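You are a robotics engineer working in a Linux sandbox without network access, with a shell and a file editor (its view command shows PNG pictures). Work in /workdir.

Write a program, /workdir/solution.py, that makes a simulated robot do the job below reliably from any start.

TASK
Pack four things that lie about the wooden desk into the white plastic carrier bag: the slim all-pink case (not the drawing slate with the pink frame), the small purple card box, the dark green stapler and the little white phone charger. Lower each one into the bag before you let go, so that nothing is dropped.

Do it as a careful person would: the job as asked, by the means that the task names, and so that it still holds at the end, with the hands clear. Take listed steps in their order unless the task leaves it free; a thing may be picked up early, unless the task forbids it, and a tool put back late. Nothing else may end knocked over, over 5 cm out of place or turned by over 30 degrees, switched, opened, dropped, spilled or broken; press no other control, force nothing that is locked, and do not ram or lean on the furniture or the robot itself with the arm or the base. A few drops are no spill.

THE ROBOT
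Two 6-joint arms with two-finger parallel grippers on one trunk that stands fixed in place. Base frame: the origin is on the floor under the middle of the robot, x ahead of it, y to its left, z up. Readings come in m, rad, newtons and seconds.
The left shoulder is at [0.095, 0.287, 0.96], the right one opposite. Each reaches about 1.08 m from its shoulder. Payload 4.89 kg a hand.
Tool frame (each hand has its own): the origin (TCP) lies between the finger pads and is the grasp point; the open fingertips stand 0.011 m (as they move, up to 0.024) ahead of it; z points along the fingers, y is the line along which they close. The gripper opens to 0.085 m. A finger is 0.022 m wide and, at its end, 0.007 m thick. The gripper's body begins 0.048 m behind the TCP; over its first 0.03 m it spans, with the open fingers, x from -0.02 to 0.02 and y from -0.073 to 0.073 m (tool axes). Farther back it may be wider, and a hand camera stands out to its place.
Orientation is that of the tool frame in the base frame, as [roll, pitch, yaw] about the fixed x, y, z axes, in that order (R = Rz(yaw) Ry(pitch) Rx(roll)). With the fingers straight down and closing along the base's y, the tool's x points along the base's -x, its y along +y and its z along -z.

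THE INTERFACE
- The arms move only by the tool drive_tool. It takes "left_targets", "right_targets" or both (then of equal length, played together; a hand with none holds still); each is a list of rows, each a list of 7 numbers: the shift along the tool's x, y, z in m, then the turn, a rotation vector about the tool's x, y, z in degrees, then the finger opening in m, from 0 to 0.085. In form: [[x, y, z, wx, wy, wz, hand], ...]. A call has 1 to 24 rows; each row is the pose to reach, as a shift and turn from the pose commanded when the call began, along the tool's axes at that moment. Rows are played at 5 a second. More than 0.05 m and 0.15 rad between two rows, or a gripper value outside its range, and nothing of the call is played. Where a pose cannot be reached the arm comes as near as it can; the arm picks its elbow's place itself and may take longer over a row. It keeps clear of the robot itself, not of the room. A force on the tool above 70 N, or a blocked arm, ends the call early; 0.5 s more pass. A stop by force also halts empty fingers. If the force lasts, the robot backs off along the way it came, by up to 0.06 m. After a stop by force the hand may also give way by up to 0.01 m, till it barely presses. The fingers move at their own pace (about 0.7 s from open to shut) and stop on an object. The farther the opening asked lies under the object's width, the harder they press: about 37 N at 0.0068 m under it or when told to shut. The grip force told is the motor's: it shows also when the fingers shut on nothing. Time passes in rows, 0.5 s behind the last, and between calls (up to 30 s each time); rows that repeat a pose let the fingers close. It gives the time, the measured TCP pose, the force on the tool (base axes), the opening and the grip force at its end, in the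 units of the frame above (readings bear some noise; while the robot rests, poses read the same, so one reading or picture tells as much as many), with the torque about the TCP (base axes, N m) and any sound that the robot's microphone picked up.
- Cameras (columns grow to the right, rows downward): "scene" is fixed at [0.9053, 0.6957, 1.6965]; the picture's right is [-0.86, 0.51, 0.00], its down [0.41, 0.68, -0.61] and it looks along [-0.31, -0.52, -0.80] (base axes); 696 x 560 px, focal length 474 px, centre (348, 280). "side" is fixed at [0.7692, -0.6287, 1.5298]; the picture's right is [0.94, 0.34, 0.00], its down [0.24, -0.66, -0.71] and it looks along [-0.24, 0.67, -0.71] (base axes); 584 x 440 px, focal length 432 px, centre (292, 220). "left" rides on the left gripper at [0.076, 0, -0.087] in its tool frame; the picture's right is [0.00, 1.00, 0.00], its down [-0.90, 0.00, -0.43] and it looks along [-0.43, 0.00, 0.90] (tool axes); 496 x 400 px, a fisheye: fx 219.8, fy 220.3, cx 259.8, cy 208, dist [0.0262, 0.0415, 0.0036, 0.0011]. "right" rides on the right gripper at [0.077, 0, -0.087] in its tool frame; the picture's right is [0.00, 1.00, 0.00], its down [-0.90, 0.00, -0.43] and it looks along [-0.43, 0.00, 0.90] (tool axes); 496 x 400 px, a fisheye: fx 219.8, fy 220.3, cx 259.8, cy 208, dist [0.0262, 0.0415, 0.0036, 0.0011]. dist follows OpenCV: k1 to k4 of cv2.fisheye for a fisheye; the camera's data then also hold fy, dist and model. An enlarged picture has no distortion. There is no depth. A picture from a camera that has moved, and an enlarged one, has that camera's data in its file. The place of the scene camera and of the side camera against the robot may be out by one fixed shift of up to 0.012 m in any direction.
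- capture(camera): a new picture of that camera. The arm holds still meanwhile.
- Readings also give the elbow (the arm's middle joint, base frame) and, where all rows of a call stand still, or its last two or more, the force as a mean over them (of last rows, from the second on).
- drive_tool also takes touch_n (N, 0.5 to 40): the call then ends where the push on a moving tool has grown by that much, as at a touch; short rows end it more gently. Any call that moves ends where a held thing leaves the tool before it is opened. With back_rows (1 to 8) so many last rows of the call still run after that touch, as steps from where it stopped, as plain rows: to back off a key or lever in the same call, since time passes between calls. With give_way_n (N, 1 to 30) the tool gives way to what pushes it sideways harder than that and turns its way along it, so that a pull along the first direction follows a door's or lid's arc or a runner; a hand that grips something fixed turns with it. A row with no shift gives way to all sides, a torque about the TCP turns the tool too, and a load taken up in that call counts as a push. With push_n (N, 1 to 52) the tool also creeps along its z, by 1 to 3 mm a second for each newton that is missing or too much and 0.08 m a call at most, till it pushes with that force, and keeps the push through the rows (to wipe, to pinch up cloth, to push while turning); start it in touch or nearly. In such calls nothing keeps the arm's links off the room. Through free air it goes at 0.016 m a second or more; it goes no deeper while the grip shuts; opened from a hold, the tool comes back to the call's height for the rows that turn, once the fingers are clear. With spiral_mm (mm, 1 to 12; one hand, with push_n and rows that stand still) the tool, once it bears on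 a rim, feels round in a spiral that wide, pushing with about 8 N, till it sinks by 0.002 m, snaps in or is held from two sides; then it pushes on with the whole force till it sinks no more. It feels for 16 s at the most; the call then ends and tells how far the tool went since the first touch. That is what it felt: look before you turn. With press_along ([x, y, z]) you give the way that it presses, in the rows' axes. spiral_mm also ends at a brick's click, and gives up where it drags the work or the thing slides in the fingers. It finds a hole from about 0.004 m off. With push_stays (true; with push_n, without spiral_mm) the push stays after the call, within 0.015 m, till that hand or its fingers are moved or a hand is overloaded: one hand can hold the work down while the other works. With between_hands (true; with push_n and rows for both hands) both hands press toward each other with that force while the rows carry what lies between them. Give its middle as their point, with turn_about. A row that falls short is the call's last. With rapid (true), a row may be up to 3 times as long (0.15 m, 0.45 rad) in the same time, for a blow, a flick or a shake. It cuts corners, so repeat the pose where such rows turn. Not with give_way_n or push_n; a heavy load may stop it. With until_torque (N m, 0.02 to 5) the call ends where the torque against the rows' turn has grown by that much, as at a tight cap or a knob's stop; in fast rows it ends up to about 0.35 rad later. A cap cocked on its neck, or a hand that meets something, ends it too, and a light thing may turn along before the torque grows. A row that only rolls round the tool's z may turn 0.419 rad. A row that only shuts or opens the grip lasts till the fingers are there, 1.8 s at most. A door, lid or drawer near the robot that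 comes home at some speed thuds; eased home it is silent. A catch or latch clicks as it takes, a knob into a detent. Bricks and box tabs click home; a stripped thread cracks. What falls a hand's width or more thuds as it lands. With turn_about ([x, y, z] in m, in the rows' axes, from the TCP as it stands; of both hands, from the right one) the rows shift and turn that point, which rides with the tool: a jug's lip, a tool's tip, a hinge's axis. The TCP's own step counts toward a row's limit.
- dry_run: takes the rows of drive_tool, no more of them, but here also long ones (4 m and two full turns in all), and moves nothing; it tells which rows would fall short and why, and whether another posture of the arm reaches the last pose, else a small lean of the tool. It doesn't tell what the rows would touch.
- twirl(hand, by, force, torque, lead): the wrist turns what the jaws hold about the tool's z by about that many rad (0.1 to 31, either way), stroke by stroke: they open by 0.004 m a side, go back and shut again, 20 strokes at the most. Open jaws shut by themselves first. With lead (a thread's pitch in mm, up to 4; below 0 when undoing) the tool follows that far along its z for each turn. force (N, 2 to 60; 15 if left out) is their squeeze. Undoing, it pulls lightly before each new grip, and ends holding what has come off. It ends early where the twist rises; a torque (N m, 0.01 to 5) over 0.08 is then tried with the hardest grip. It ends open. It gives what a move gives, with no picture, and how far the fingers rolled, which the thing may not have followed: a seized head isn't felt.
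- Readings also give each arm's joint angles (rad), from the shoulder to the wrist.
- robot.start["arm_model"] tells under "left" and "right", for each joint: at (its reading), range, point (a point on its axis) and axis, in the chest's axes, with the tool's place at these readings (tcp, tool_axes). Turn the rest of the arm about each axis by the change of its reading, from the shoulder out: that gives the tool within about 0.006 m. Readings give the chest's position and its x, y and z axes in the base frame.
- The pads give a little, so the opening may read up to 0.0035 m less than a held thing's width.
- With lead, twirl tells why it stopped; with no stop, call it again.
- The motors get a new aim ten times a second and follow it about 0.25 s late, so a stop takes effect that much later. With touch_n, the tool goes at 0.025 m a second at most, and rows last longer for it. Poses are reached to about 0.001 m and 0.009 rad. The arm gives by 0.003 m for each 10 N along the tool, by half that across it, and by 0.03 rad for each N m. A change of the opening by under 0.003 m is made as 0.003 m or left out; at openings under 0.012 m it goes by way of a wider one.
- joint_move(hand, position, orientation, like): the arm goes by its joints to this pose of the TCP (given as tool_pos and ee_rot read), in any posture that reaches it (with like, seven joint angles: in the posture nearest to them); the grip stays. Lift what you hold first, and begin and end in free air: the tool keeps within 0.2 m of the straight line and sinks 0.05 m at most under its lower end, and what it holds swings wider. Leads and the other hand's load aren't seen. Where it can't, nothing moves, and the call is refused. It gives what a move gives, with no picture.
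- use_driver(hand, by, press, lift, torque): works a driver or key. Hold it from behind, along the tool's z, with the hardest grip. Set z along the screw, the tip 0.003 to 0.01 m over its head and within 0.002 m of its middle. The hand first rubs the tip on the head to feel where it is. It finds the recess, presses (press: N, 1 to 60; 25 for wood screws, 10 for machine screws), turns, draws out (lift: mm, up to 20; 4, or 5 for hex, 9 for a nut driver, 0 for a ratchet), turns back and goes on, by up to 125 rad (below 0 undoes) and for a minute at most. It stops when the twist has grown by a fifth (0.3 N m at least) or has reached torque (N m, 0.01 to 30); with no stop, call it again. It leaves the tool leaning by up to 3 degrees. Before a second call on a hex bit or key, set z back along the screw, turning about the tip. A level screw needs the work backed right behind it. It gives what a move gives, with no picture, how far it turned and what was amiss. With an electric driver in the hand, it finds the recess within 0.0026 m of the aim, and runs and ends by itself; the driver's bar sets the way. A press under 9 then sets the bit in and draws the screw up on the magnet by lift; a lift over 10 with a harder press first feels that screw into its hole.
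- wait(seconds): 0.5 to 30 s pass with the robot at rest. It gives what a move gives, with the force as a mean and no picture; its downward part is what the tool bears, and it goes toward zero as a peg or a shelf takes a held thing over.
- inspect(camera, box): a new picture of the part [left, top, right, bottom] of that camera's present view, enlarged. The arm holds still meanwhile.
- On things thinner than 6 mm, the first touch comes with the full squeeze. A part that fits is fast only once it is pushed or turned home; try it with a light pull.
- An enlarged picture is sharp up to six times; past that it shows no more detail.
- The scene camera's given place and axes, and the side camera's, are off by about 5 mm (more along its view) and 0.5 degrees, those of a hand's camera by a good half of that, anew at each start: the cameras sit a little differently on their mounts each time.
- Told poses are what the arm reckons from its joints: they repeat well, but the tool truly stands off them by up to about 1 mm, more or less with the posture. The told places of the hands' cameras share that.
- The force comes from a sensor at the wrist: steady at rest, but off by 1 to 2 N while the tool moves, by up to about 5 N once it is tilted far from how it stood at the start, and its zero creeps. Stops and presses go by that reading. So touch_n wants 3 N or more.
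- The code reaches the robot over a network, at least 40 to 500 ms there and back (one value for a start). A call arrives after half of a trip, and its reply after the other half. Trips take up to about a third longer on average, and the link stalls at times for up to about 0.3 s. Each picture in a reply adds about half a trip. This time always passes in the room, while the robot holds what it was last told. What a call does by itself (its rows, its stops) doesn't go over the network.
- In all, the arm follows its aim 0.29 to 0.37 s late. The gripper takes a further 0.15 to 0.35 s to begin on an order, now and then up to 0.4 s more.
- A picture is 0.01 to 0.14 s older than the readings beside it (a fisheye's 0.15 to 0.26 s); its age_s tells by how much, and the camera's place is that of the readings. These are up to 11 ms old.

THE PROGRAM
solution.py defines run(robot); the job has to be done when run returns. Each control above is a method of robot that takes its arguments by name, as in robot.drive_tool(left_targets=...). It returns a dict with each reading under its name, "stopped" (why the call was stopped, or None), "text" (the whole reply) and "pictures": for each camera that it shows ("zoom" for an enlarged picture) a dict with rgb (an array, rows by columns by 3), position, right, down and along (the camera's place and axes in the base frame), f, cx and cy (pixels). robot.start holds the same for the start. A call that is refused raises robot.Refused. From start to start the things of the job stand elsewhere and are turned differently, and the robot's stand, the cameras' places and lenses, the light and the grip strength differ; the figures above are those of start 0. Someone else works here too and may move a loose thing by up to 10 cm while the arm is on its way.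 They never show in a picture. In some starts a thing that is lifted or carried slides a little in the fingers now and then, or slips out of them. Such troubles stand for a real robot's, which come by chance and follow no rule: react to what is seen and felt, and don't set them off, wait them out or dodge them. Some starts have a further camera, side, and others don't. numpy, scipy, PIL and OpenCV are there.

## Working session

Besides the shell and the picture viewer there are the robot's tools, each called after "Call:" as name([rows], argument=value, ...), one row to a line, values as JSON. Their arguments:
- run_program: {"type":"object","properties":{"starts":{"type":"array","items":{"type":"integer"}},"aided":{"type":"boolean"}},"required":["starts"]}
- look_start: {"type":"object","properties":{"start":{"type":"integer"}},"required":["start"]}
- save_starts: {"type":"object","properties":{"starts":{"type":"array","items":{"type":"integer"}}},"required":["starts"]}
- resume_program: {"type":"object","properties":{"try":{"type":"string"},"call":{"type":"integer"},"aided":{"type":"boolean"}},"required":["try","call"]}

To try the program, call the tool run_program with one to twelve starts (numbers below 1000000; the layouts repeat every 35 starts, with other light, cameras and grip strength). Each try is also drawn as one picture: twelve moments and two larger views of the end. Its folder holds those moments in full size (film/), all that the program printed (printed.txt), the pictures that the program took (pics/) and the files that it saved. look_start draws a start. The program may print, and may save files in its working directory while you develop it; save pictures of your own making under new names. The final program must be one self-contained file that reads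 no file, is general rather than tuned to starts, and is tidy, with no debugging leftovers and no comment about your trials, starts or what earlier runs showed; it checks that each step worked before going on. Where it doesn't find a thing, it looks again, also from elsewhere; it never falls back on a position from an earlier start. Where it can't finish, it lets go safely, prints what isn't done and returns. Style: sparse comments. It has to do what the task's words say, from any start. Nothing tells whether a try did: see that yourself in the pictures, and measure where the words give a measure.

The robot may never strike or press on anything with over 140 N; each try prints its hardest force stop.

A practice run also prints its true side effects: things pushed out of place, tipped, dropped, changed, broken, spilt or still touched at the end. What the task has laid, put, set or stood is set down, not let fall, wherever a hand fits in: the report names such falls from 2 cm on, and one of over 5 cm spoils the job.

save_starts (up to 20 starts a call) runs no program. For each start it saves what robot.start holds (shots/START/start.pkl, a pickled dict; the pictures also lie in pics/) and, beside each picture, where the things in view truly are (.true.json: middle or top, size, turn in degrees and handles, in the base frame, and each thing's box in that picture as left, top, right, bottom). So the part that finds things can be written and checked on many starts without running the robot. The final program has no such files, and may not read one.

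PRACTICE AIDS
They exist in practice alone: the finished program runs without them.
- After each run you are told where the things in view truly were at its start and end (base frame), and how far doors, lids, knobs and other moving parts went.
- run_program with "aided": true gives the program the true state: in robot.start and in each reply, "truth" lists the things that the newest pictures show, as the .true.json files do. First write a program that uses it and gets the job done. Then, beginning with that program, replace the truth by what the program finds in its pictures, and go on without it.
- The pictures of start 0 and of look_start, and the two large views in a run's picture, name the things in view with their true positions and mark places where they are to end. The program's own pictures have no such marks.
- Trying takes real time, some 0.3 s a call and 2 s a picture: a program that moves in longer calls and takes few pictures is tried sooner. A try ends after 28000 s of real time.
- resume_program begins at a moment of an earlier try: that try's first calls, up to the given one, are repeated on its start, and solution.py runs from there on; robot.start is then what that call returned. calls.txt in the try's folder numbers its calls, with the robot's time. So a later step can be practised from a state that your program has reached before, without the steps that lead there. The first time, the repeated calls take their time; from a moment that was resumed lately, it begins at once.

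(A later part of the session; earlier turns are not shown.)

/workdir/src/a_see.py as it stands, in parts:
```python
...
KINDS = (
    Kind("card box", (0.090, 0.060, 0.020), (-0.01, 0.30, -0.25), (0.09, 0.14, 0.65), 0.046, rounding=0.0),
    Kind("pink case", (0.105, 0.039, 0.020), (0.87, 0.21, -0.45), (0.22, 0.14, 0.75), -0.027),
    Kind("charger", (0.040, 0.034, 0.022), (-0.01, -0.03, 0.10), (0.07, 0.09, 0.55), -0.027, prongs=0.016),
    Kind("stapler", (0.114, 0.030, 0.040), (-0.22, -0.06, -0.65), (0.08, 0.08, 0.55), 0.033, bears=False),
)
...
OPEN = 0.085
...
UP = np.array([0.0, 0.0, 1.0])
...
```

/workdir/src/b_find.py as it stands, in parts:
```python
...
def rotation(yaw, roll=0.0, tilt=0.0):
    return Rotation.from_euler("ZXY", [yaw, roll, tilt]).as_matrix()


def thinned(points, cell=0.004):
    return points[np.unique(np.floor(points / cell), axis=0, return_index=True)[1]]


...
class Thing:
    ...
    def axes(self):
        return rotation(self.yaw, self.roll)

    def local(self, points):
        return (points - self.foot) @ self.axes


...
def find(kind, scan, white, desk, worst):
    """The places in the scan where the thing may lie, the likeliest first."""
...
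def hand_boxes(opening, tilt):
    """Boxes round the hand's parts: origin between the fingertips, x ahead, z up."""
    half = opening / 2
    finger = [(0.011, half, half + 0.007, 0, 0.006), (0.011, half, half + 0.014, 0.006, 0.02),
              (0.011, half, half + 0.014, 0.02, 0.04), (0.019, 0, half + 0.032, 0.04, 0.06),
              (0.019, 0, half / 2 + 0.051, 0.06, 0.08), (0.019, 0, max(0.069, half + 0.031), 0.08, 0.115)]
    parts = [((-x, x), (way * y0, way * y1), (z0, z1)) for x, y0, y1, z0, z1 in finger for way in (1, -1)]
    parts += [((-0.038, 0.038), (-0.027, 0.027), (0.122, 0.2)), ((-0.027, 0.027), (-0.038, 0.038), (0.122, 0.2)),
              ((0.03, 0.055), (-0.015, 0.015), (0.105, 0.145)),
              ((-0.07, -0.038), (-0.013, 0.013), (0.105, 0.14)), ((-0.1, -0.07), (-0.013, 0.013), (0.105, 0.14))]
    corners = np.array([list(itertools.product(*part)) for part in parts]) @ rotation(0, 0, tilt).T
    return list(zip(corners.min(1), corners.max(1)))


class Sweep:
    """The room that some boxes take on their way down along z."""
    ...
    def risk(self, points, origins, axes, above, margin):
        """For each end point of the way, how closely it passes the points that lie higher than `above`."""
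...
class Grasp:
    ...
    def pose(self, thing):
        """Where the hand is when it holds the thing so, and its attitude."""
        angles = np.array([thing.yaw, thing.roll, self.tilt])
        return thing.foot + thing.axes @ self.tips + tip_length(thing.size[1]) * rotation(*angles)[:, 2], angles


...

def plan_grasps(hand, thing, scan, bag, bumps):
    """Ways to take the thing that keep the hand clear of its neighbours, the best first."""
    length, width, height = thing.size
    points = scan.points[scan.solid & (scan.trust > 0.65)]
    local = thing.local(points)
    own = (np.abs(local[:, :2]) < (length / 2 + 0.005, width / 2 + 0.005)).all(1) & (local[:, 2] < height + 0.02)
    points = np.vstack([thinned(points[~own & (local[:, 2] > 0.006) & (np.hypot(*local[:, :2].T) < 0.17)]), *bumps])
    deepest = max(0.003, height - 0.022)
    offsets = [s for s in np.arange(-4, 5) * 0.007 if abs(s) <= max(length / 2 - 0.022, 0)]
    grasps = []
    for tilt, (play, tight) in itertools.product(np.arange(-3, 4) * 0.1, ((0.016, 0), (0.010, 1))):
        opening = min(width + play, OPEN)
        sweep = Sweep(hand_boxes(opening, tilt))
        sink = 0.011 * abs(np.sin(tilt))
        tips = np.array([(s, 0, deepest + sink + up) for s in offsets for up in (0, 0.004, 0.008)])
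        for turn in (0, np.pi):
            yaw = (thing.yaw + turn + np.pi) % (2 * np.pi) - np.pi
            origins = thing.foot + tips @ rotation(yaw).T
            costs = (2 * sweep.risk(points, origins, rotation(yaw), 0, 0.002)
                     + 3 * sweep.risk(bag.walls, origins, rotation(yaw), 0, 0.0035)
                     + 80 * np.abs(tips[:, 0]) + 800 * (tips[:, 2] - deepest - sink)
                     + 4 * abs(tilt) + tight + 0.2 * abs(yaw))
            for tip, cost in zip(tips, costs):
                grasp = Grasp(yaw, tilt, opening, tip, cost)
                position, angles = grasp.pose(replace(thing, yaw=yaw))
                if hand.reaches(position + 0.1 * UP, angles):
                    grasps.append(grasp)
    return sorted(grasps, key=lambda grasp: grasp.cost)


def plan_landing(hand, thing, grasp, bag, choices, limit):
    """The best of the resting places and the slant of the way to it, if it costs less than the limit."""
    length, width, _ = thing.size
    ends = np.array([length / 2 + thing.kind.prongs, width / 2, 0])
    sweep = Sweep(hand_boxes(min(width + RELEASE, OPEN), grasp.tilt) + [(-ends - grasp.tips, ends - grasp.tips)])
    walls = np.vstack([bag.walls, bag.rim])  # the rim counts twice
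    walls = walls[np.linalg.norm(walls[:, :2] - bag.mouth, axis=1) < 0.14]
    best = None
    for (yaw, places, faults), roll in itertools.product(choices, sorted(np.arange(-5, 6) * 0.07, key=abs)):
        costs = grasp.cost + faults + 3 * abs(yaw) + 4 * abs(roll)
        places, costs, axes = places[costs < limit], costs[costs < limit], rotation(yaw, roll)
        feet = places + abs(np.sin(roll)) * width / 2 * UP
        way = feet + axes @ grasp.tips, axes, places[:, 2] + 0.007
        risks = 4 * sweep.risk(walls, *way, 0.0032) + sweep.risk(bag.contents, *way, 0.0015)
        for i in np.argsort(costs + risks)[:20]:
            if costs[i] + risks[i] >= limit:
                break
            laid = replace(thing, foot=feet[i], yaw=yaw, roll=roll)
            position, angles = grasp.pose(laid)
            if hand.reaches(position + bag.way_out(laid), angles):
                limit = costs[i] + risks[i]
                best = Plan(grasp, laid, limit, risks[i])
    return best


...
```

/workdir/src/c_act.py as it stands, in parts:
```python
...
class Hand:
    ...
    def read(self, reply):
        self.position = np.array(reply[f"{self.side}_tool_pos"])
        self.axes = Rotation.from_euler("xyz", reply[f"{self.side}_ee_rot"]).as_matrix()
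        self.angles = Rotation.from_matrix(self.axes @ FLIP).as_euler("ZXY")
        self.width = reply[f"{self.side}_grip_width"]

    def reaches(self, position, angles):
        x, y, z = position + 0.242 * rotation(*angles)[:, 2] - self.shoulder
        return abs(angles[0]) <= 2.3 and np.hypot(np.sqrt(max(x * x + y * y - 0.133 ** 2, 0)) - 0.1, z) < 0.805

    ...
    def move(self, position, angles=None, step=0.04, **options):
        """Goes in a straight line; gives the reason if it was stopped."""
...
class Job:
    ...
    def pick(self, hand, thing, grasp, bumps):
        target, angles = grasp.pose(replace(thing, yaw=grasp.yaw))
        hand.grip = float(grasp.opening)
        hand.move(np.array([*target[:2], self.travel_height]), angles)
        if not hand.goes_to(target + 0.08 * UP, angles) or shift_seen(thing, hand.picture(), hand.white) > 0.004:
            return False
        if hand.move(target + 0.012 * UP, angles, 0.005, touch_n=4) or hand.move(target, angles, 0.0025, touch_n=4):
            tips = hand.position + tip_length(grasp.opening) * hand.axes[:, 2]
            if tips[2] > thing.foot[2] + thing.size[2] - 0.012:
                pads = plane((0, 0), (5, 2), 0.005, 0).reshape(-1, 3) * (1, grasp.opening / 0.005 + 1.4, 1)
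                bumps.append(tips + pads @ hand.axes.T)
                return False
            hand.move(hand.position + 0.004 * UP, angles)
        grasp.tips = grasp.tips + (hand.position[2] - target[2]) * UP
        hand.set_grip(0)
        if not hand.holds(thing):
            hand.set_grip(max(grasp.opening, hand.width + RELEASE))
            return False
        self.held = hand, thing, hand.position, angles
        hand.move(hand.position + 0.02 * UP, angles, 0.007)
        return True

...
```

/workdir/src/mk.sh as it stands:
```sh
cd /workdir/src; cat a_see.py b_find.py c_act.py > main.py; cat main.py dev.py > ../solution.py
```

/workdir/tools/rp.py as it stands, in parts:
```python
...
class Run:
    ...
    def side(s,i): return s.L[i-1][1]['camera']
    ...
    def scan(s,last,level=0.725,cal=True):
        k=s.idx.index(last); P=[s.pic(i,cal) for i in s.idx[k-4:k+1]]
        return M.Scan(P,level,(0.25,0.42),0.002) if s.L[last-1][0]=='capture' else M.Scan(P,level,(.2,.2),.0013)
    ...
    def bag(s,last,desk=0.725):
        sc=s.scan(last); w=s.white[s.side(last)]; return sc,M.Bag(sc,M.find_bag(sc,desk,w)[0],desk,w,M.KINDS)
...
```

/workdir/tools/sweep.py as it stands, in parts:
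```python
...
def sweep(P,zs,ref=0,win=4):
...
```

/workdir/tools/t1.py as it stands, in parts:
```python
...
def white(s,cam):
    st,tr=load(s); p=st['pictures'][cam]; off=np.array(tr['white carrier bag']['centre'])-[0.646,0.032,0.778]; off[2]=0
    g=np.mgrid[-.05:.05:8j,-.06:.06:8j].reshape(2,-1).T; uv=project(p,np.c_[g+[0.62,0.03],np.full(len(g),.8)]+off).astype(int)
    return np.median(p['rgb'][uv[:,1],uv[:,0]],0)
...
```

View /workdir/viz/a.png

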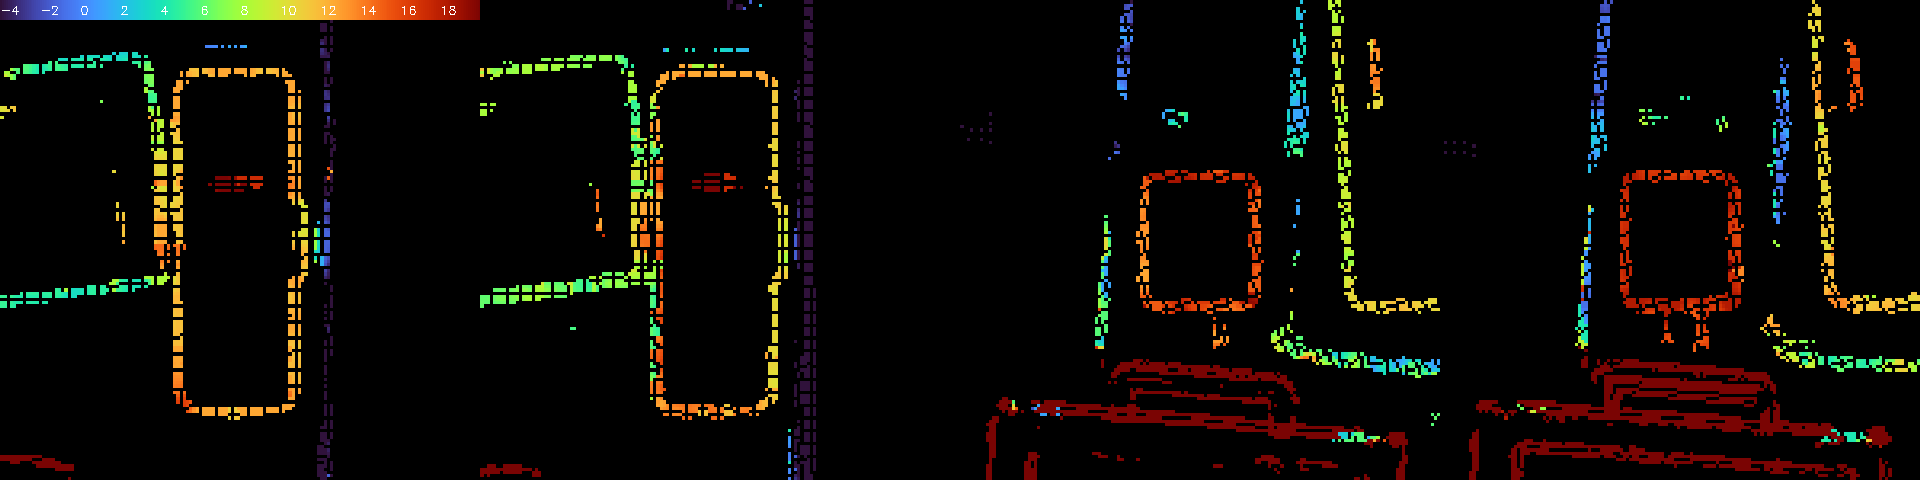

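```bash
cd /workdir/src; python - <<'E'
s=open('b_find.py').read()
s=s.replace("""    points = np.vstack([thinned(points[~own & (local[:, 2] > 0.006) & (np.hypot(*local[:, :2].T) < 0.17)]), *bumps])
""","""    points = np.vstack([thinned(points[~own & (local[:, 2] > 0.005) & (np.hypot(*local[:, :2].T) < 0.17)]), *bumps])
    points[:, 2] = np.maximum(points[:, 2] + 0.003, thing.foot[2] + 0.015)  # go round low things, not over them
""")
s=s.replace("costs = (2 * sweep.risk(points, origins, rotation(yaw), 0, 0.002)","costs = (sweep.risk(points, origins, rotation(yaw), 0, 0.002)")
s=s.replace("800 * (tips[:, 2] - deepest - sink)","1200 * (tips[:, 2] - deepest - sink)")
s=s.replace("((0.016, 0), (0.010, 1))","((0.016, 0), (0.010, 2))")
open('b_find.py','w').write(s)
s=open('c_act.py').read()
s=s.replace("if tips[2] > thing.foot[2] + thing.size[2] - 0.012:","if tips[2] > thing.foot[2] + thing.size[2] - (0.007 if bumps else 0.012):")
s=s.replace("hand.move(hand.position + 0.004 * UP, angles)","hand.move(hand.position + 0.003 * UP, angles)")
open('c_act.py','w').write(s)
E
sh mk.sh; cd ../tools; python t8.py | grep -v entry
```

```text
008_start0 [0.60157599 0.02656618] set()
  card  grasp -0.30 tilt 0.0 open 0.076 [0.    0.    0.003] c0.1 | [30. 45. 10.] -0.30/0.35 cost 9.8 risk 5.9 {'wall': [18, 24, 36, 16, 14, 11], 'cont': [56, 77, 45, 44, 120, 38]} t6.2
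  pink  grasp -1.57 tilt 0.1 open 0.055 [-0.028  0.     0.004] c5.5 | [ 15. -27.   4.] 0.15/-0.21 cost 17.1 risk 9.5 {'wall': [16, 13, 34, 26, 17, 9], 'cont': [12, 45, 61, 49, 98, 1]} t10.9
  charg grasp 0.09 tilt -0.2 open 0.050 [0.    0.    0.005] c11.1 | [  0. -27.  24.] 0.15/-0.21 cost 19.8 risk 2.5 {'wall': [20, 17, 34, 49, 14, 20], 'cont': [95, 95, 92, 72, 163, 69]} t0.5
  stapl grasp -1.30 tilt 0.0 open 0.046 [0.    0.    0.018] c1.2 | [18. 33. 24.] -0.15/0.28 cost 24.2 risk 10.3 {'wall': [21, 22, 35, 35, 41, 8], 'cont': [46, 4, 47, 38, 97, 22]} t5.2
008_start33 [0.70260728 0.02355138] set()
  card  grasp -0.06 tilt 0.0 open 0.076 [0.    0.    0.003] c0.0 | [30. 45. 10.] -0.30/0.35 cost 9.6 risk 5.6 {'wall': [23, 24, 32, 16, 12, 11], 'cont': [24, 71, 39, 39, 100, 31]} t7.4
  pink  grasp -1.57 tilt 0.1 open 0.049 [-0.028  0.     0.004] c17.1 | [  9. -27.   4.] 0.00/-0.21 cost 25.9 risk 7.2 {'wall': [14, 14, 33, 31, 13, 10], 'cont': [10, 45, 41, 42, 96, 9]} t14.0
  charg grasp 0.08 tilt -0.2 open 0.050 [0.    0.    0.005] c12.5 | [ -3. -27.  24.] 0.15/-0.21 cost 21.8 risk 3.2 {'wall': [17, 12, 29, 56, 15, 17], 'cont': [69, 87, 72, 61, 144, 57]} t1.4
  stapl grasp -1.43 tilt 0.0 open 0.046 [0.    0.    0.018] c0.3 | [18. 33. 24.] -0.30/0.28 cost 19.4 risk 7.1 {'wall': [24, 27, 36, 37, 34, 8], 'cont': [26, 5, 45, 41, 98, 22]} t3.9
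```

```bash
cd /workdir/tools; cat > t12.py <<'E'
from rp import *
from dataclasses import replace
for name,last,k,yaw,tilt,off,op in (('008_start33',99,1,-1.57,.1,-.028,.055),('008_start0',99,1,-1.57,.1,-.028,.055),('008_start0',179,2,.09,-.1,0,.05),('008_start33',180,2,.08,-.1,0,.05)):
    r=Run(name); sc=r.scan(last); w=r.white[r.side(last)]; th=M.find(M.KINDS[k],sc,w,.725,3)[0]; bag=r.bag(r.bags[0])[1]
    P=sc.points[sc.solid&(sc.trust>.65)]; L=th.local(P); l,wd,h=th.size
    own=(np.abs(L[:,:2])<(l/2+.005,wd/2+.005)).all(1)&(L[:,2]<h+.02); P=M.thinned(P[~own&(L[:,2]>.005)])
    B=np.array(M.hand_boxes(op,tilt)); B[:,1,2]=9; F=M.rotation(yaw)
    print(name,last)
    for nm,Q in (('scan',P),('bag',bag.walls)):
        Q2=Q.copy(); Q2[:,2]=np.maximum(Q[:,2]+.003,th.foot[2]+.015)
        q=(Q2-th.foot)@F-[off,0,.004]; D=np.linalg.norm(np.maximum(np.maximum(B[:,None,0]-q,q-B[:,None,1]),0),axis=2); d=D.min(0)
        print('  ',nm,[(np.round((Q[i]-th.foot)@F*1000).astype(int).tolist(),int(D[:,i].argmin()),int(d[i]*1000)) for i in np.argsort(d)[:16] if d[i]<.012])
E
python t12.py
```

```text
008_start33 99
   scan [([-15, 38, 6], 2, 0), ([-15, 29, 7], 2, 0), ([-15, 30, 7], 2, 0), ([-15, 35, 7], 2, 0), ([-13, 42, 5], 2, 1), ([-13, 30, 7], 2, 1), ([-13, 34, 8], 2, 1), ([-13, 38, 8], 2, 1), ([-13, 27, 8], 2, 2), ([-13, 25, 8], 2, 2), ([-12, 42, 5], 2, 3), ([-12, 30, 7], 2, 3), ([-12, 34, 7], 2, 3), ([-12, 38, 9], 2, 3), ([-27, 46, 6], 2, 4), ([-11, 34, 7], 2, 4)]
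   bag [([-36, 45, 17], 2, 3), ([-112, 14, 109], 16, 3), ([-113, 14, 108], 16, 4), ([-36, 46, 17], 2, 4), ([-37, 46, 17], 2, 4), ([-113, 18, 112], 16, 4), ([-112, 11, 107], 16, 5), ([-111, 10, 107], 16, 5), ([-112, 3, 106], 16, 6), ([-111, 6, 106], 16, 6), ([-113, 22, 114], 16, 9), ([-112, -2, 101], 16, 11), ([-111, 2, 101], 16, 11)]
008_start0 99
   scan [([-14, 41, 8], 2, 1), ([-13, 38, 5], 2, 2), ([-13, 29, 6], 2, 2), ([-13, 38, 8], 2, 2), ([-13, 26, 8], 2, 2), ([-11, 30, 8], 2, 3), ([-13, 25, 8], 2, 3), ([-11, 26, 8], 2, 4), ([-11, 25, 8], 2, 4), ([-5, 25, 14], 4, 10), ([-110, 21, 105], 16, 11)]
   bag [([-110, 19, 104], 16, 10), ([-110, 14, 101], 16, 11), ([-110, 13, 101], 16, 11), ([-110, 21, 104], 16, 11), ([-109, 18, 101], 16, 11)]
008_start0 179
   scan [([3, -30, 10], 1, 0), ([3, -29, 6], 1, 0), ([7, -30, 6], 1, 0), ([1, -29, 6], 1, 0), ([-5, -29, 7], 1, 0), ([5, 30, 6], 0, 0), ([-1, -29, 10], 1, 0), ([11, -31, 6], 1, 0), ([-7, -29, 6], 1, 0), ([39, -15, 108], 14, 0), ([40, -5, 108], 14, 0), ([39, -13, 108], 14, 0), ([41, 7, 108], 14, 0), ([41, 11, 108], 14, 0), ([40, 3, 108], 14, 0), ([39, -9, 108], 14, 0)]
   bag []
008_start33 180
   scan [([40, 14, 110], 14, 0), ([40, 8, 110], 14, 0), ([-7, -29, 15], 1, 0), ([39, 4, 110], 14, 0), ([40, 11, 109], 14, 0), ([-3, -29, 17], 1, 0), ([-8, -29, 12], 1, 0), ([-1, -29, 11], 1, 0), ([3, -30, 9], 1, 0), ([7, -30, 9], 1, 0), ([38, -7, 110], 14, 0), ([0, 29, 8], 0, 0), ([-4, -29, 17], 1, 0), ([11, -30, 9], 1, 0), ([38, -12, 109], 14, 0), ([-11, -29, 9], 1, 0)]
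   bag []
```

```bash
cd /workdir/src; python - <<'E'
s=open('b_find.py').read()
a=s.index('def plan_grasps'); b=s.index('def plan_landing')
s=s[:a]+'''def plan_grasps(hand, thing, scan, bag, bumps):
    """Ways to take the thing that keep the hand clear of its neighbours and of the bag, the best first."""
    length, width, height = thing.size
    points = scan.points[scan.solid & (scan.trust > 0.65)]
    local = thing.local(points)
    own = (np.abs(local[:, :2]) < (length / 2 + 0.005, width / 2 + 0.005)).all(1) & (local[:, 2] < height + 0.02)
    near = ~own & (local[:, 2] > 0.005) & (np.hypot(*local[:, :2].T) < 0.17)
    points = np.vstack([thinned(points[near]), *bumps]) + 0.002 * UP
    offsets = [s for s in np.arange(-4, 5) * 0.0075 if abs(s) <= max(length / 2 - 0.021, 0)]
    grasps = []
    for tilt, (play, tight) in itertools.product(np.arange(-5, 6) * 0.07, ((0.016, 0), (0.010, 2))):
        opening = min(width + play, OPEN)
        sweep = Sweep(hand_boxes(opening, tilt))
        tips = np.array([(s, 0, max(0.003, height - 0.022) + 0.011 * abs(np.sin(tilt))) for s in offsets])
        for turn in (0, np.pi):
            turned = replace(thing, yaw=(thing.yaw + turn + np.pi) % (2 * np.pi) - np.pi)
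            way = thing.foot + tips @ turned.axes.T, turned.axes, 0
            costs = (0.7 * sweep.risk(points, *way, 0.002) + 8 * sweep.risk(bag.rim, *way, 0.0035)
                     + 80 * np.abs(tips[:, 0]) + 4 * abs(tilt) + tight + 0.2 * abs(turned.yaw))
            for tip, cost in zip(tips, costs):
                grasp = Grasp(turned.yaw, tilt, opening, tip, cost)
                position, angles = grasp.pose(turned)
                if hand.reaches(position + 0.1 * UP, angles):
                    grasps.append(grasp)
    return sorted(grasps, key=lambda grasp: grasp.cost)


'''+s[b:]
s=s.replace('''    finger = [(0.011, half, half + 0.007, 0, 0.006), (0.011, half, half + 0.014, 0.006, 0.02),
              (0.011, half, half + 0.014, 0.02, 0.04), (0.019, 0, half + 0.032, 0.04, 0.06),
              (0.019, 0, half / 2 + 0.051, 0.06, 0.08), (0.019, 0, max(0.069, half + 0.031), 0.08, 0.115)]''','''    finger = [(0.011, half, half + 0.007, 0, 0.006), (0.011, half, half + 0.014, 0.006, 0.016),
              (0.011, half, half + 0.014, 0.016, 0.04), (0.019, 0, half + 0.032, 0.04, 0.06),
              (0.019, 0, half / 2 + 0.051, 0.06, 0.08), (0.019, 0, max(0.069, half + 0.031), 0.08, 0.115)]''')
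open('b_find.py','w').write(s)
E
sh mk.sh; cd ../tools; python t8.py | grep -v entry
```

```text
008_start0 [0.60157599 0.02656618] set()
  card  grasp -0.30 tilt 0.0 open 0.076 [0.    0.    0.003] c0.1 | [30. 45. 10.] -0.30/0.35 cost 9.8 risk 5.9 {'wall': [18, 24, 36, 16, 14, 11], 'cont': [56, 77, 45, 44, 120, 38]} t6.5
  pink  grasp -1.57 tilt 0.1 open 0.055 [-0.03   0.     0.005] c4.9 | [ 15. -27.   4.] 0.15/-0.21 cost 17.1 risk 10.1 {'wall': [14, 12, 29, 23, 20, 9], 'cont': [13, 44, 55, 46, 98, 1]} t19.0
  charg grasp 0.09 tilt -0.2 open 0.050 [0.    0.    0.005] c7.9 | [  0. -27.  24.] 0.15/-0.21 cost 16.9 risk 2.9 {'wall': [19, 17, 34, 50, 13, 20], 'cont': [95, 95, 94, 73, 164, 69]} t0.7
  stapl grasp -1.30 tilt 0.0 open 0.046 [0.    0.    0.018] c0.4 | [18. 33. 24.] -0.15/0.28 cost 23.4 risk 10.3 {'wall': [21, 22, 35, 35, 41, 8], 'cont': [46, 4, 47, 38, 97, 22]} t5.8
008_start33 [0.70260728 0.02355138] set()
  card  grasp -0.06 tilt 0.0 open 0.076 [0.    0.    0.003] c0.0 | [30. 45. 10.] -0.30/0.35 cost 9.6 risk 5.6 {'wall': [23, 24, 32, 16, 12, 11], 'cont': [24, 71, 39, 39, 100, 31]} t8.3
  pink  grasp -1.57 tilt 0.2 open 0.055 [-0.03   0.     0.005] c7.5 | [  9. -27.   4.] 0.15/-0.21 cost 16.9 risk 7.3 {'wall': [17, 10, 27, 24, 20, 12], 'cont': [12, 44, 31, 35, 99, 3]} t13.5
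  charg grasp 0.08 tilt -0.2 open 0.050 [0.    0.    0.005] c8.8 | [ -3. -27.  24.] 0.15/-0.21 cost 18.4 risk 3.6 {'wall': [17, 12, 29, 57, 14, 17], 'cont': [69, 88, 73, 61, 144, 57]} t1.1
  stapl grasp -1.43 tilt 0.0 open 0.046 [0.    0.    0.018] c0.3 | [18. 33. 24.] -0.30/0.28 cost 19.4 risk 7.1 {'wall': [24, 27, 36, 37, 34, 8], 'cont': [26, 5, 45, 41, 98, 22]} t4.0
```

```bash
cd /workdir; python -m pyflakes src/main.py 2>/dev/null; python -c "import solution"
```

```text
(no output)
```

Call:
run_program(starts=[0,9,20,24], aided=true)

```text
start 0: the program ran to its end; ended at 485 s after 235 calls; force stops 0; side effects: none; picture: runs/009_start0/film.png
truly, at the start (base frame, m): toy harmonica case middle [0.578, -0.18, 0.738], turned -90.0 degrees; white carrier bag middle [0.646, 0.032, 0.778]; card box middle [0.765, 0.543, 0.76], turned -18.0 degrees; stapler middle [0.626, 0.407, 0.762], turned 106.0 degrees; phone charger middle [0.723, -0.269, 0.736], turned -85.0 degrees; green stapler arm middle [0.625, 0.41, 0.783], turned to -0.0 degrees (shut 0.0, open 6.0); computer mouse middle [0.735, 0.365, 0.769], turned 70.0 degrees; laptop lid middle [0.711, 0.45, 0.747], turned to -0.0 degrees (shut 0.0, open 125.0); laptop middle [0.715, 0.45, 0.733], turned -87.0 degrees
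truly, at the end (base frame, m): toy harmonica case middle [0.61, 0.002, 0.74], turned -16.0 degrees; white carrier bag middle [0.644, 0.034, 0.776]; card box middle [0.634, 0.089, 0.74], turned -22.0 degrees; stapler middle [0.62, 0.04, 0.748], turned 161.0 degrees; phone charger middle [0.602, -0.006, 0.761], turned -108.0 degrees; laptop lid middle [0.711, 0.45, 0.747], turned to -0.0 degrees (shut 0.0, open 125.0); computer mouse middle [0.735, 0.365, 0.769], turned 70.0 degrees; laptop middle [0.715, 0.45, 0.733], turned -87.0 degrees; eraser middle [0.81, -0.255, 0.805], turned -75.0 degrees; upper mini drawer middle [0.844, -0.265, 0.812], slid to 0.0 (shut 0.0, open 0.105); drawing slate middle [0.665, -0.195, 0.733], turned -82.0 degrees; mini drawer chest middle [0.85, -0.265, 0.792], turned -90.0 degrees; eraser middle [0.81, -0.275, 0.742], turned -75.0 degrees; grey writing pad middle [0.65, -0.141, 0.726], turned -90.0 degrees; lower mini drawer middle [0.844, -0.265, 0.749], slid to 0.0 (shut 0.0, open 0.105); hair claw middle [0.72, -0.705, 0.777], turned -140.0 degrees
truly, parts that move: green stapler arm turns from 0 (shut) to 6 (open) degrees: -0 at the start, -0 to -0 on the way, -0 at the end; laptop lid turns from 0 (shut) to 125 (open) degrees: -0 at the start, -0 to -0 on the way, -0 at the end; upper mini drawer slides from 0 (shut) to 105 (open) mm: 0 at the start, 0 to 0 on the way, 0 at the end; lower mini drawer slides from 0 (shut) to 105 (open) mm: 0 at the start, 0 to 0 on the way, 0 at the end; torch button slides from 0 (shut) to 2 (open) mm: -0 at the start, -0 to -0 on the way, -0 at the end; top desk drawer slides from 0 (shut) to 292 (open) mm: 0 at the start, 0 to 0 on the way, 0 at the end
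lower_into_bag released True expected touch at [0.5955, 0.0062, 0.7779] TRUE [0.607, 0.004, 0.761] yaw -90.0 tilt 0 z [0.749, 0.772] 
[187-197 t=397 cpu=1.0] scan right eye [0.604, 0.032, 1.116] yaw 0.00 {}
[187-197 t=397 cpu=1.0] look_into_bag mouth [0.601, 0.03] top 0.916 walls 1713 contents 1100 packed ['card box', 'pink case', 'charger'] TRUE [0.645, 0.033, 0.776] yaw None tilt None z 0.921 [[0.787, 0.014, 0.742], [0.689, 0.163, 0.779], [0.494, 0.101, 0.826], [0.572, -0.094, 0.764]]
[197-197 t=397 cpu=0.0] on_desk stapler: [] TRUE [0.626, 0.407, 0.762] yaw 106.0 tilt 0 z [0.75, 0.774] 
[197-197 t=397 cpu=0.1] on_desk stapler: ['stapler [0.6248, 0.4075, 0.7505] yaw 104 size [0.114, 0.03, 0.04] misfit 0.73'] TRUE [0.626, 0.407, 0.762] yaw 106.0 tilt 0 z [0.75, 0.774] 
[198-208 t=414 cpu=1.1] scan left eye [0.626, 0.408, 1.113] yaw 0.00 {}
[208-208 t=414 cpu=0.0] on_desk stapler: ['stapler [0.6259, 0.4086, 0.7503] yaw 106 size [0.114, 0.03, 0.04] misfit 0.38'] TRUE [0.626, 0.407, 0.762] yaw 106.0 tilt 0 z [0.75, 0.774] 
[208-208 t=414 cpu=5.7] plan_packing grasp yaw -1.29 tilt 0.0 open 0.046 tips [0.0, 0.0, 0.018] cost 0.3 | spot [0.619, 0.063, 0.753] yaw 0.00 roll 0.28 cost 22.9 risk 12.5 clr {'wall': [19, 7, 46, 34, 45, 9], 'cont': [50, 9, 104, 100, 97, 24]}
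[211-211 t=426 cpu=0.0] shift_seen 0.0000 of [0.6259, 0.4086, 0.7503] TRUE [0.626, 0.407, 0.762] yaw 106.0 tilt 0 z [0.75, 0.774] 
[208-215 t=438 cpu=0.0] pick True width 0.0269 at [0.626, 0.4088, 0.8112] TRUE [0.626, 0.407, 0.782] yaw 106.0 tilt 0 z [0.77, 0.795] 
[218-218 t=445 cpu=0.0] shift_seen 0.0000 of [0.6189, -0.0011, 0.9763] TRUE [0.618, -0.005, 0.988] yaw 179.0 tilt 16 z [0.973, 1.004] 
[218-218 t=445 cpu=0.3] shift_seen BAG 0.0020
  [221] STOP stopped in row 11 (left hand): the force on the tool changed by as muc {'left_tool_pos': [0.6195, 0.0522, 0.7925], 'left_force': [-0.6, -0.1, 1.3], 'left_grip_width': 0.0269, 'left_gripper_force': 36.9}
[215-224 t=468 cpu=0.3] lower_into_bag released True expected touch at [0.6189, 0.0518, 0.7926] TRUE [0.62, 0.04, 0.748] yaw 161.0 tilt 45 z [0.729, 0.768] 
[224-234 t=480 cpu=1.0] scan left eye [0.602, 0.03, 1.113] yaw 0.00 {}
[224-234 t=480 cpu=1.1] look_into_bag mouth [0.593, 0.029] top 0.917 walls 1979 contents 1431 packed ['card box', 'pink case', 'charger', 'stapler'] TRUE [0.644, 0.034, 0.776] yaw None tilt None z 0.92 [[0.786, 0.016, 0.742], [0.688, 0.163, 0.78], [0.491, 0.103, 0.824], [0.571, -0.092, 0.764]]
All four things are in the bag.

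start 9: the program ran to its end; ended at 318 s after 196 calls; force stops 0; side effects: none; picture: runs/009_start9/film.png
truly, at the start (base frame, m): toy harmonica case middle [0.628, -0.18, 0.738], turned -90.0 degrees; white carrier bag middle [0.696, 0.032, 0.778]; card box middle [0.822, 0.508, 0.76], turned 180.0 degrees; stapler middle [0.74, 0.507, 0.762], turned -98.0 degrees; phone charger middle [0.773, -0.269, 0.736], turned -85.0 degrees
truly, at the end (base frame, m): toy harmonica case middle [0.661, 0.002, 0.74], turned -9.0 degrees; white carrier bag middle [0.695, 0.032, 0.776]; card box middle [0.681, 0.075, 0.74], turned 161.0 degrees; stapler middle [0.666, 0.056, 0.762], turned 172.0 degrees; phone charger middle [0.646, 0.002, 0.761], turned -89.0 degrees; laptop lid middle [0.761, 0.45, 0.747], turned to -0.0 degrees (shut 0.0, open 125.0); computer mouse middle [0.785, 0.365, 0.769], turned 70.0 degrees; laptop middle [0.765, 0.45, 0.733], turned -87.0 degrees; drawing slate middle [0.715, -0.195, 0.733], turned -82.0 degrees; eraser middle [0.86, -0.255, 0.805], turned -75.0 degrees; upper mini drawer middle [0.894, -0.265, 0.812], slid to 0.0 (shut 0.0, open 0.105); grey writing pad middle [0.7, -0.141, 0.726], turned -90.0 degrees; eraser middle [0.86, -0.275, 0.742], turned -75.0 degrees; mini drawer chest middle [0.9, -0.265, 0.792], turned -90.0 degrees; lower mini drawer middle [0.894, -0.265, 0.749], slid to 0.0 (shut 0.0, open 0.105); hair claw middle [0.77, -0.705, 0.777], turned -140.0 degrees
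truly, parts that move: green stapler arm turns from 0 (shut) to 6 (open) degrees: -0 at the start, -0 to -0 on the way, -0 at the end; laptop lid turns from 0 (shut) to 125 (open) degrees: -0 at the start, -0 to -0 on the way, -0 at the end; upper mini drawer slides from 0 (shut) to 105 (open) mm: 0 at the start, 0 to 0 on the way, 0 at the end; lower mini drawer slides from 0 (shut) to 105 (open) mm: 0 at the start, 0 to 0 on the way, 0 at the end; torch button slides from 0 (shut) to 2 (open) mm: -0 at the start, -0 to -0 on the way, -0 at the end; top desk drawer slides from 0 (shut) to 292 (open) mm: 0 at the start, 0 to 0 on the way, 0 at the end; keyboard tray slides from 0 (shut) to 240 (open) mm: 0 at the start, 0 to 0 on the way, 0 at the end
 lower_into_bag released True expected touch at [0.6328, 0.0038, 0.7766] TRUE [0.647, 0.002, 0.761] yaw -89.0 tilt 0 z [0.749, 0.772] 
[148-158 t=242 cpu=0.9] scan right eye [0.647, 0.028, 1.116] yaw 0.00 {}
[148-158 t=242 cpu=0.9] look_into_bag mouth [0.643, 0.027] top 0.919 walls 2105 contents 1128 packed ['card box', 'pink case', 'charger'] TRUE [0.695, 0.032, 0.776] yaw None tilt None z 0.921 [[0.837, 0.015, 0.742], [0.737, 0.162, 0.779], [0.542, 0.099, 0.824], [0.623, -0.096, 0.763]]
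[158-158 t=242 cpu=0.0] on_desk stapler: [] TRUE [0.74, 0.507, 0.762] yaw -98.0 tilt 0 z [0.75, 0.774] 
[158-158 t=242 cpu=0.0] on_desk stapler: ['stapler [0.7356, 0.5048, 0.7472] yaw 82 size [0.114, 0.03, 0.04] misfit 1.12'] TRUE [0.74, 0.507, 0.762] yaw -98.0 tilt 0 z [0.75, 0.774] 
[159-169 t=254 cpu=0.8] scan left eye [0.737, 0.506, 1.117] yaw -0.00 {}
[169-169 t=254 cpu=0.0] on_desk stapler: ['stapler [0.7394, 0.507, 0.7526] yaw 82 size [0.114, 0.03, 0.04] misfit 0.49'] TRUE [0.74, 0.507, 0.762] yaw -98.0 tilt 0 z [0.75, 0.774] 
[169-169 t=254 cpu=11.1] plan_packing grasp yaw 1.43 tilt 0.0 open 0.046 tips [0.0, 0.0, 0.018] cost 0.3 | spot [0.667, 0.06, 0.754] yaw -0.15 roll 0.28 cost 27.2 risk 14.1 clr {'wall': [20, 16, 48, 41, 42, 5], 'cont': [54, 7, 103, 101, 98, 23]}
[172-172 t=270 cpu=0.0] shift_seen 0.0000 of [0.7394, 0.507, 0.7526] TRUE [0.74, 0.507, 0.762] yaw -98.0 tilt 0 z [0.75, 0.774] 
[169-176 t=280 cpu=0.0] pick True width 0.0269 at [0.7394, 0.5074, 0.8131] TRUE [0.739, 0.507, 0.781] yaw -98.0 tilt 0 z [0.769, 0.794] 
[179-179 t=287 cpu=0.0] shift_seen 0.0010 of [0.6577, -0.0035, 0.9789] TRUE [0.658, -0.006, 0.989] yaw 171.0 tilt 16 z [0.974, 1.005] 
[179-179 t=287 cpu=0.3] shift_seen BAG 0.0020
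  [182] STOP stopped in row 10 (left hand): the force on the tool changed by as muc {'left_tool_pos': [0.6658, 0.0492, 0.7955], 'left_force': [-0.6, 0.4, 1.2], 'left_grip_width': 0.0269, 'left_gripper_force': 39.5}
[176-185 t=307 cpu=0.4] lower_into_bag released True expected touch at [0.6657, 0.0491, 0.7941] TRUE [0.666, 0.056, 0.762] yaw 172.0 tilt 0 z [0.75, 0.774] 
[185-195 t=314 cpu=0.9] scan left eye [0.645, 0.028, 1.117] yaw 0.00 {}
[185-195 t=314 cpu=0.9] look_into_bag mouth [0.645, 0.027] top 0.920 walls 2245 contents 1185 packed ['card box', 'pink case', 'charger', 'stapler'] TRUE [0.695, 0.032, 0.776] yaw None tilt None z 0.921 [[0.837, 0.015, 0.742], [0.737, 0.162, 0.779], [0.543, 0.098, 0.825], [0.623, -0.096, 0.763]]
All four things are in the bag.

start 20: the program ran to its end; ended at 424 s after 234 calls; force stops 0; side effects: none; picture: runs/009_start20/film.png
truly, at the start (base frame, m): toy harmonica case middle [0.678, -0.18, 0.738], turned -90.0 degrees; white carrier bag middle [0.746, 0.032, 0.778]; card box middle [0.862, 0.513, 0.76], turned -104.0 degrees; stapler middle [0.73, 0.37, 0.762], turned -90.0 degrees; phone charger middle [0.691, -0.28, 0.736], turned 120.0 degrees
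truly, at the end (base frame, m): toy harmonica case middle [0.708, 0.002, 0.74], turned -6.0 degrees; white carrier bag middle [0.741, 0.031, 0.775]; card box middle [0.729, 0.075, 0.74], turned 167.0 degrees; stapler middle [0.719, 0.054, 0.762], turned -36.0 degrees; phone charger middle [0.675, 0.012, 0.761], turned 67.0 degrees; laptop lid middle [0.811, 0.45, 0.747], turned to -0.0 degrees (shut 0.0, open 125.0); computer mouse middle [0.835, 0.365, 0.769], turned 70.0 degrees; laptop middle [0.815, 0.45, 0.733], turned -87.0 degrees; drawing slate middle [0.769, -0.2, 0.733], turned -81.0 degrees; grey writing pad middle [0.752, -0.146, 0.726], turned -89.0 degrees; upper mini drawer middle [0.944, -0.265, 0.812], slid to 0.0 (shut 0.0, open 0.105)
truly, parts that move: green stapler arm turns from 0 (shut) to 6 (open) degrees: -0 at the start, -0 to -0 on the way, -0 at the end; laptop lid turns from 0 (shut) to 125 (open) degrees: -0 at the start, -0 to -0 on the way, -0 at the end; upper mini drawer slides from 0 (shut) to 105 (open) mm: 0 at the start, 0 to 0 on the way, 0 at the end; lower mini drawer slides from 0 (shut) to 105 (open) mm: 0 at the start, 0 to 0 on the way, 0 at the end; torch button slides from 0 (shut) to 2 (open) mm: -0 at the start, -0 to -0 on the way, -0 at the end; top desk drawer slides from 0 (shut) to 292 (open) mm: 0 at the start, 0 to 0 on the way, 0 at the end; keyboard tray slides from 0 (shut) to 240 (open) mm: 0 at the start, 0 to 0 on the way, 0 at the end
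t=338 cpu=0.3] lower_into_bag released True expected touch at [0.683, 0.0049, 0.7747] TRUE [0.674, 0.008, 0.761] yaw 69.0 tilt 0 z [0.75, 0.772] 
[186-196 t=347 cpu=0.9] scan right eye [0.689, 0.033, 1.115] yaw -0.80 {}
[186-196 t=347 cpu=0.9] look_into_bag mouth [0.693, 0.027] top 0.912 walls 2157 contents 1107 packed ['card box', 'pink case', 'charger'] TRUE [0.743, 0.032, 0.776] yaw None tilt None z 0.922 [[0.885, 0.01, 0.742], [0.79, 0.16, 0.779], [0.579, 0.003, 0.784], [0.667, -0.094, 0.763]]
[196-196 t=347 cpu=0.0] on_desk stapler: [] TRUE [0.73, 0.37, 0.762] yaw -90.0 tilt 0 z [0.75, 0.774] 
[196-196 t=347 cpu=0.0] on_desk stapler: ['stapler [0.7327, 0.3664, 0.7439] yaw 90 size [0.114, 0.03, 0.04] misfit 0.89'] TRUE [0.73, 0.37, 0.762] yaw -90.0 tilt 0 z [0.75, 0.774] 
[197-207 t=361 cpu=0.7] scan left eye [0.729, 0.369, 1.119] yaw 0.00 {}
[207-207 t=361 cpu=0.0] on_desk stapler: ['stapler [0.7294, 0.3696, 0.7506] yaw 90 size [0.114, 0.03, 0.04] misfit 0.72'] TRUE [0.73, 0.37, 0.762] yaw -90.0 tilt 0 z [0.75, 0.774] 
[207-207 t=361 cpu=5.4] plan_packing grasp yaw -1.57 tilt 0.0 open 0.046 tips [0.0, 0.0, 0.018] cost 0.3 | spot [0.723, 0.06, 0.753] yaw -0.60 roll 0.35 cost 23.4 risk 12.5 clr {'wall': [28, 26, 46, 45, 24, 8], 'cont': [52, 12, 99, 91, 97, 29]}
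[210-210 t=373 cpu=0.0] shift_seen 0.0000 of [0.7294, 0.3696, 0.7506] TRUE [0.73, 0.37, 0.762] yaw -90.0 tilt 0 z [0.75, 0.774] 
[207-214 t=382 cpu=0.0] pick True width 0.0267 at [0.7292, 0.3698, 0.8118] TRUE [0.729, 0.37, 0.782] yaw -90.0 tilt 0 z [0.77, 0.795] 
[217-217 t=388 cpu=0.0] shift_seen 0.0010 of [0.6773, -0.0065, 0.9723] TRUE [0.676, -0.01, 0.983] yaw -34.0 tilt 20 z [0.966, 0.999] 
[217-217 t=388 cpu=0.4] shift_seen BAG 0.0000
  [220] STOP stopped in row 10 (left hand): the force on the tool changed by as muc {'left_tool_pos': [0.7143, 0.0479, 0.7939], 'left_force': [-0.4, 0.6, -0.2], 'left_grip_width': 0.0267, 'left_gripper_force': 41.0}
[214-223 t=410 cpu=0.4] lower_into_bag released True expected touch at [0.7145, 0.0479, 0.792] TRUE [0.719, 0.054, 0.762] yaw -36.0 tilt 0 z [0.75, 0.774] 
[223-233 t=419 cpu=1.0] scan left eye [0.689, 0.03, 1.119] yaw 0.00 {}
[223-233 t=419 cpu=1.1] look_into_bag mouth [0.686, 0.027] top 0.919 walls 2055 contents 1150 packed ['card box', 'pink case', 'charger', 'stapler'] TRUE [0.741, 0.031, 0.775] yaw None tilt None z 0.919 [[0.884, 0.01, 0.742], [0.787, 0.157, 0.784], [0.589, 0.101, 0.823], [0.666, -0.093, 0.764]]
All four things are in the bag.

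start 24: the program ran to its end; ended at 702 s after 491 calls; force stops 0; side effects: none; picture: runs/009_start24/film.png
truly, at the start (base frame, m): toy harmonica case middle [0.578, -0.18, 0.738], turned -90.0 degrees; white carrier bag middle [0.646, 0.032, 0.778]; card box middle [0.704, 0.573, 0.76], turned 49.0 degrees; stapler middle [0.744, 0.451, 0.762], turned 5.0 degrees; phone charger middle [0.639, -0.284, 0.736], turned -84.0 degrees; drawing slate middle [0.665, -0.195, 0.733], turned -82.0 degrees; grey writing pad middle [0.65, -0.141, 0.726], turned -90.0 degrees; eraser middle [0.81, -0.255, 0.805], turned -75.0 degrees
truly, at the end (base frame, m): toy harmonica case middle [0.626, -0.045, 0.74], turned 0.0 degrees; white carrier bag middle [0.643, 0.031, 0.774]; card box middle [0.633, 0.078, 0.74], turned -18.0 degrees; stapler middle [0.62, 0.053, 0.762], turned -34.0 degrees; phone charger middle [0.595, -0.002, 0.741], turned -104.0 degrees; laptop lid middle [0.711, 0.45, 0.747], turned to -0.0 degrees (shut 0.0, open 125.0); computer mouse middle [0.735, 0.365, 0.769], turned 70.0 degrees; laptop middle [0.715, 0.45, 0.733], turned -87.0 degrees; upper mini drawer middle [0.844, -0.265, 0.812], slid to 0.0 (shut 0.0, open 0.105); drawing slate middle [0.665, -0.195, 0.733], turned -82.0 degrees; mini drawer chest middle [0.85, -0.265, 0.792], turned -90.0 degrees; grey writing pad middle [0.65, -0.141, 0.726], turned -90.0 degrees; lower mini drawer middle [0.844, -0.265, 0.749], slid to 0.0 (shut 0.0, open 0.105); hair claw middle [0.72, -0.705, 0.777], turned -140.0 degrees; laptop lead middle [0.862, 0.589, 0.729]; enamel mug middle [0.806, -0.147, 0.765], turned -150.0 degrees
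truly, parts that move: green stapler arm turns from 0 (shut) to 6 (open) degrees: -0 at the start, -0 to -0 on the way, -0 at the end; laptop lid turns from 0 (shut) to 125 (open) degrees: -0 at the start, -0 to -0 on the way, -0 at the end; upper mini drawer slides from 0 (shut) to 105 (open) mm: 0 at the start, 0 to 0 on the way, 0 at the end; lower mini drawer slides from 0 (shut) to 105 (open) mm: 0 at the start, 0 to 0 on the way, 0 at the end; torch button slides from 0 (shut) to 2 (open) mm: -0 at the start, -0 to -0 on the way, -0 at the end; top desk drawer slides from 0 (shut) to 292 (open) mm: 0 at the start, 0 to 0 on the way, 0 at the end
 [0.595, -0.002, 0.741] yaw -104.0 tilt 0 z [0.729, 0.752] 
[388-398 t=593 cpu=1.1] scan left eye [0.672, 0.427, 1.117] yaw 0.00 {}
[398-398 t=593 cpu=0.1] on_desk charger: [] TRUE [0.595, -0.002, 0.741] yaw -104.0 tilt 0 z [0.729, 0.752] 
[398-408 t=604 cpu=0.9] scan left eye [0.656, 0.194, 1.117] yaw 0.00 {'wide': True}
[408-408 t=604 cpu=0.1] on_desk charger: ['charger [0.6723, 0.4338, 0.7284] yaw 180 size [0.04, 0.034, 0.022] misfit 3.44', 'charger [0.8021, -0.1293, 0.728] yaw 108 size [0.04, 0.034, 0.022] misfit 3.63'] TRUE [0.595, -0.002, 0.741] yaw -104.0 tilt 0 z [0.729, 0.752] 
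[408-418 t=614 cpu=1.0] scan left eye [0.67, 0.429, 1.118] yaw -0.01 {}
[418-418 t=614 cpu=0.1] on_desk charger: [] TRUE [0.595, -0.002, 0.741] yaw -104.0 tilt 0 z [0.729, 0.752] 
[419-429 t=628 cpu=1.1] scan right eye [0.801, -0.128, 1.114] yaw -1.57 {}
[429-429 t=628 cpu=0.1] on_desk charger: [] TRUE [0.595, -0.002, 0.741] yaw -104.0 tilt 0 z [0.729, 0.752] 
[429-439 t=640 cpu=0.9] scan right eye [0.739, -0.302, 1.115] yaw 0.00 {'wide': True}
[439-439 t=640 cpu=0.1] on_desk charger: ['charger [0.7854, -0.1674, 0.7795] yaw 14 size [0.04, 0.034, 0.022] misfit 4.33'] TRUE [0.595, -0.002, 0.741] yaw -104.0 tilt 0 z [0.729, 0.752] 
[439-449 t=653 cpu=1.1] scan right eye [0.782, -0.167, 1.115] yaw -0.79 {}
[449-449 t=653 cpu=0.1] on_desk charger: ['charger [0.6838, -0.0811, 0.7231] yaw 18 size [0.04, 0.022, 0.034] misfit 3.42', 'charger [0.7959, -0.2058, 0.7245] yaw -0 size [0.04, 0.022, 0.034] misfit 3.64'] TRUE [0.595, -0.002, 0.741] yaw -104.0 tilt 0 z [0.729, 0.752] 
[449-459 t=664 cpu=1.2] scan right eye [0.682, -0.083, 1.114] yaw 0.00 {}
[459-459 t=664 cpu=0.1] on_desk charger: [] TRUE [0.595, -0.002, 0.741] yaw -104.0 tilt 0 z [0.729, 0.752] 
[460-470 t=678 cpu=1.0] scan left eye [0.698, 0.614, 1.118] yaw 0.00 {'wide': True}
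[470-470 t=678 cpu=0.1] on_desk charger: ['charger [0.6748, 0.4286, 0.7291] yaw 90 size [0.04, 0.034, 0.022] misfit 4.01', 'charger [0.659, 0.3862, 0.736] yaw 135 size [0.04, 0.034, 0.022] misfit 4.13'] TRUE [0.595, -0.002, 0.741] yaw -104.0 tilt 0 z [0.729, 0.752] 
[470-480 t=688 cpu=1.1] scan left eye [0.672, 0.424, 1.117] yaw -0.00 {}
[480-480 t=688 cpu=0.0] on_desk charger: [] TRUE [0.595, -0.002, 0.741] yaw -104.0 tilt 0 z [0.729, 0.752] 
[480-490 t=698 cpu=1.2] scan left eye [0.656, 0.381, 1.117] yaw -0.00 {}
[490-490 t=698 cpu=0.1] on_desk charger: [] TRUE [0.595, -0.002, 0.741] yaw -104.0 tilt 0 z [0.729, 0.752] 
Not seen in the bag: charger
```

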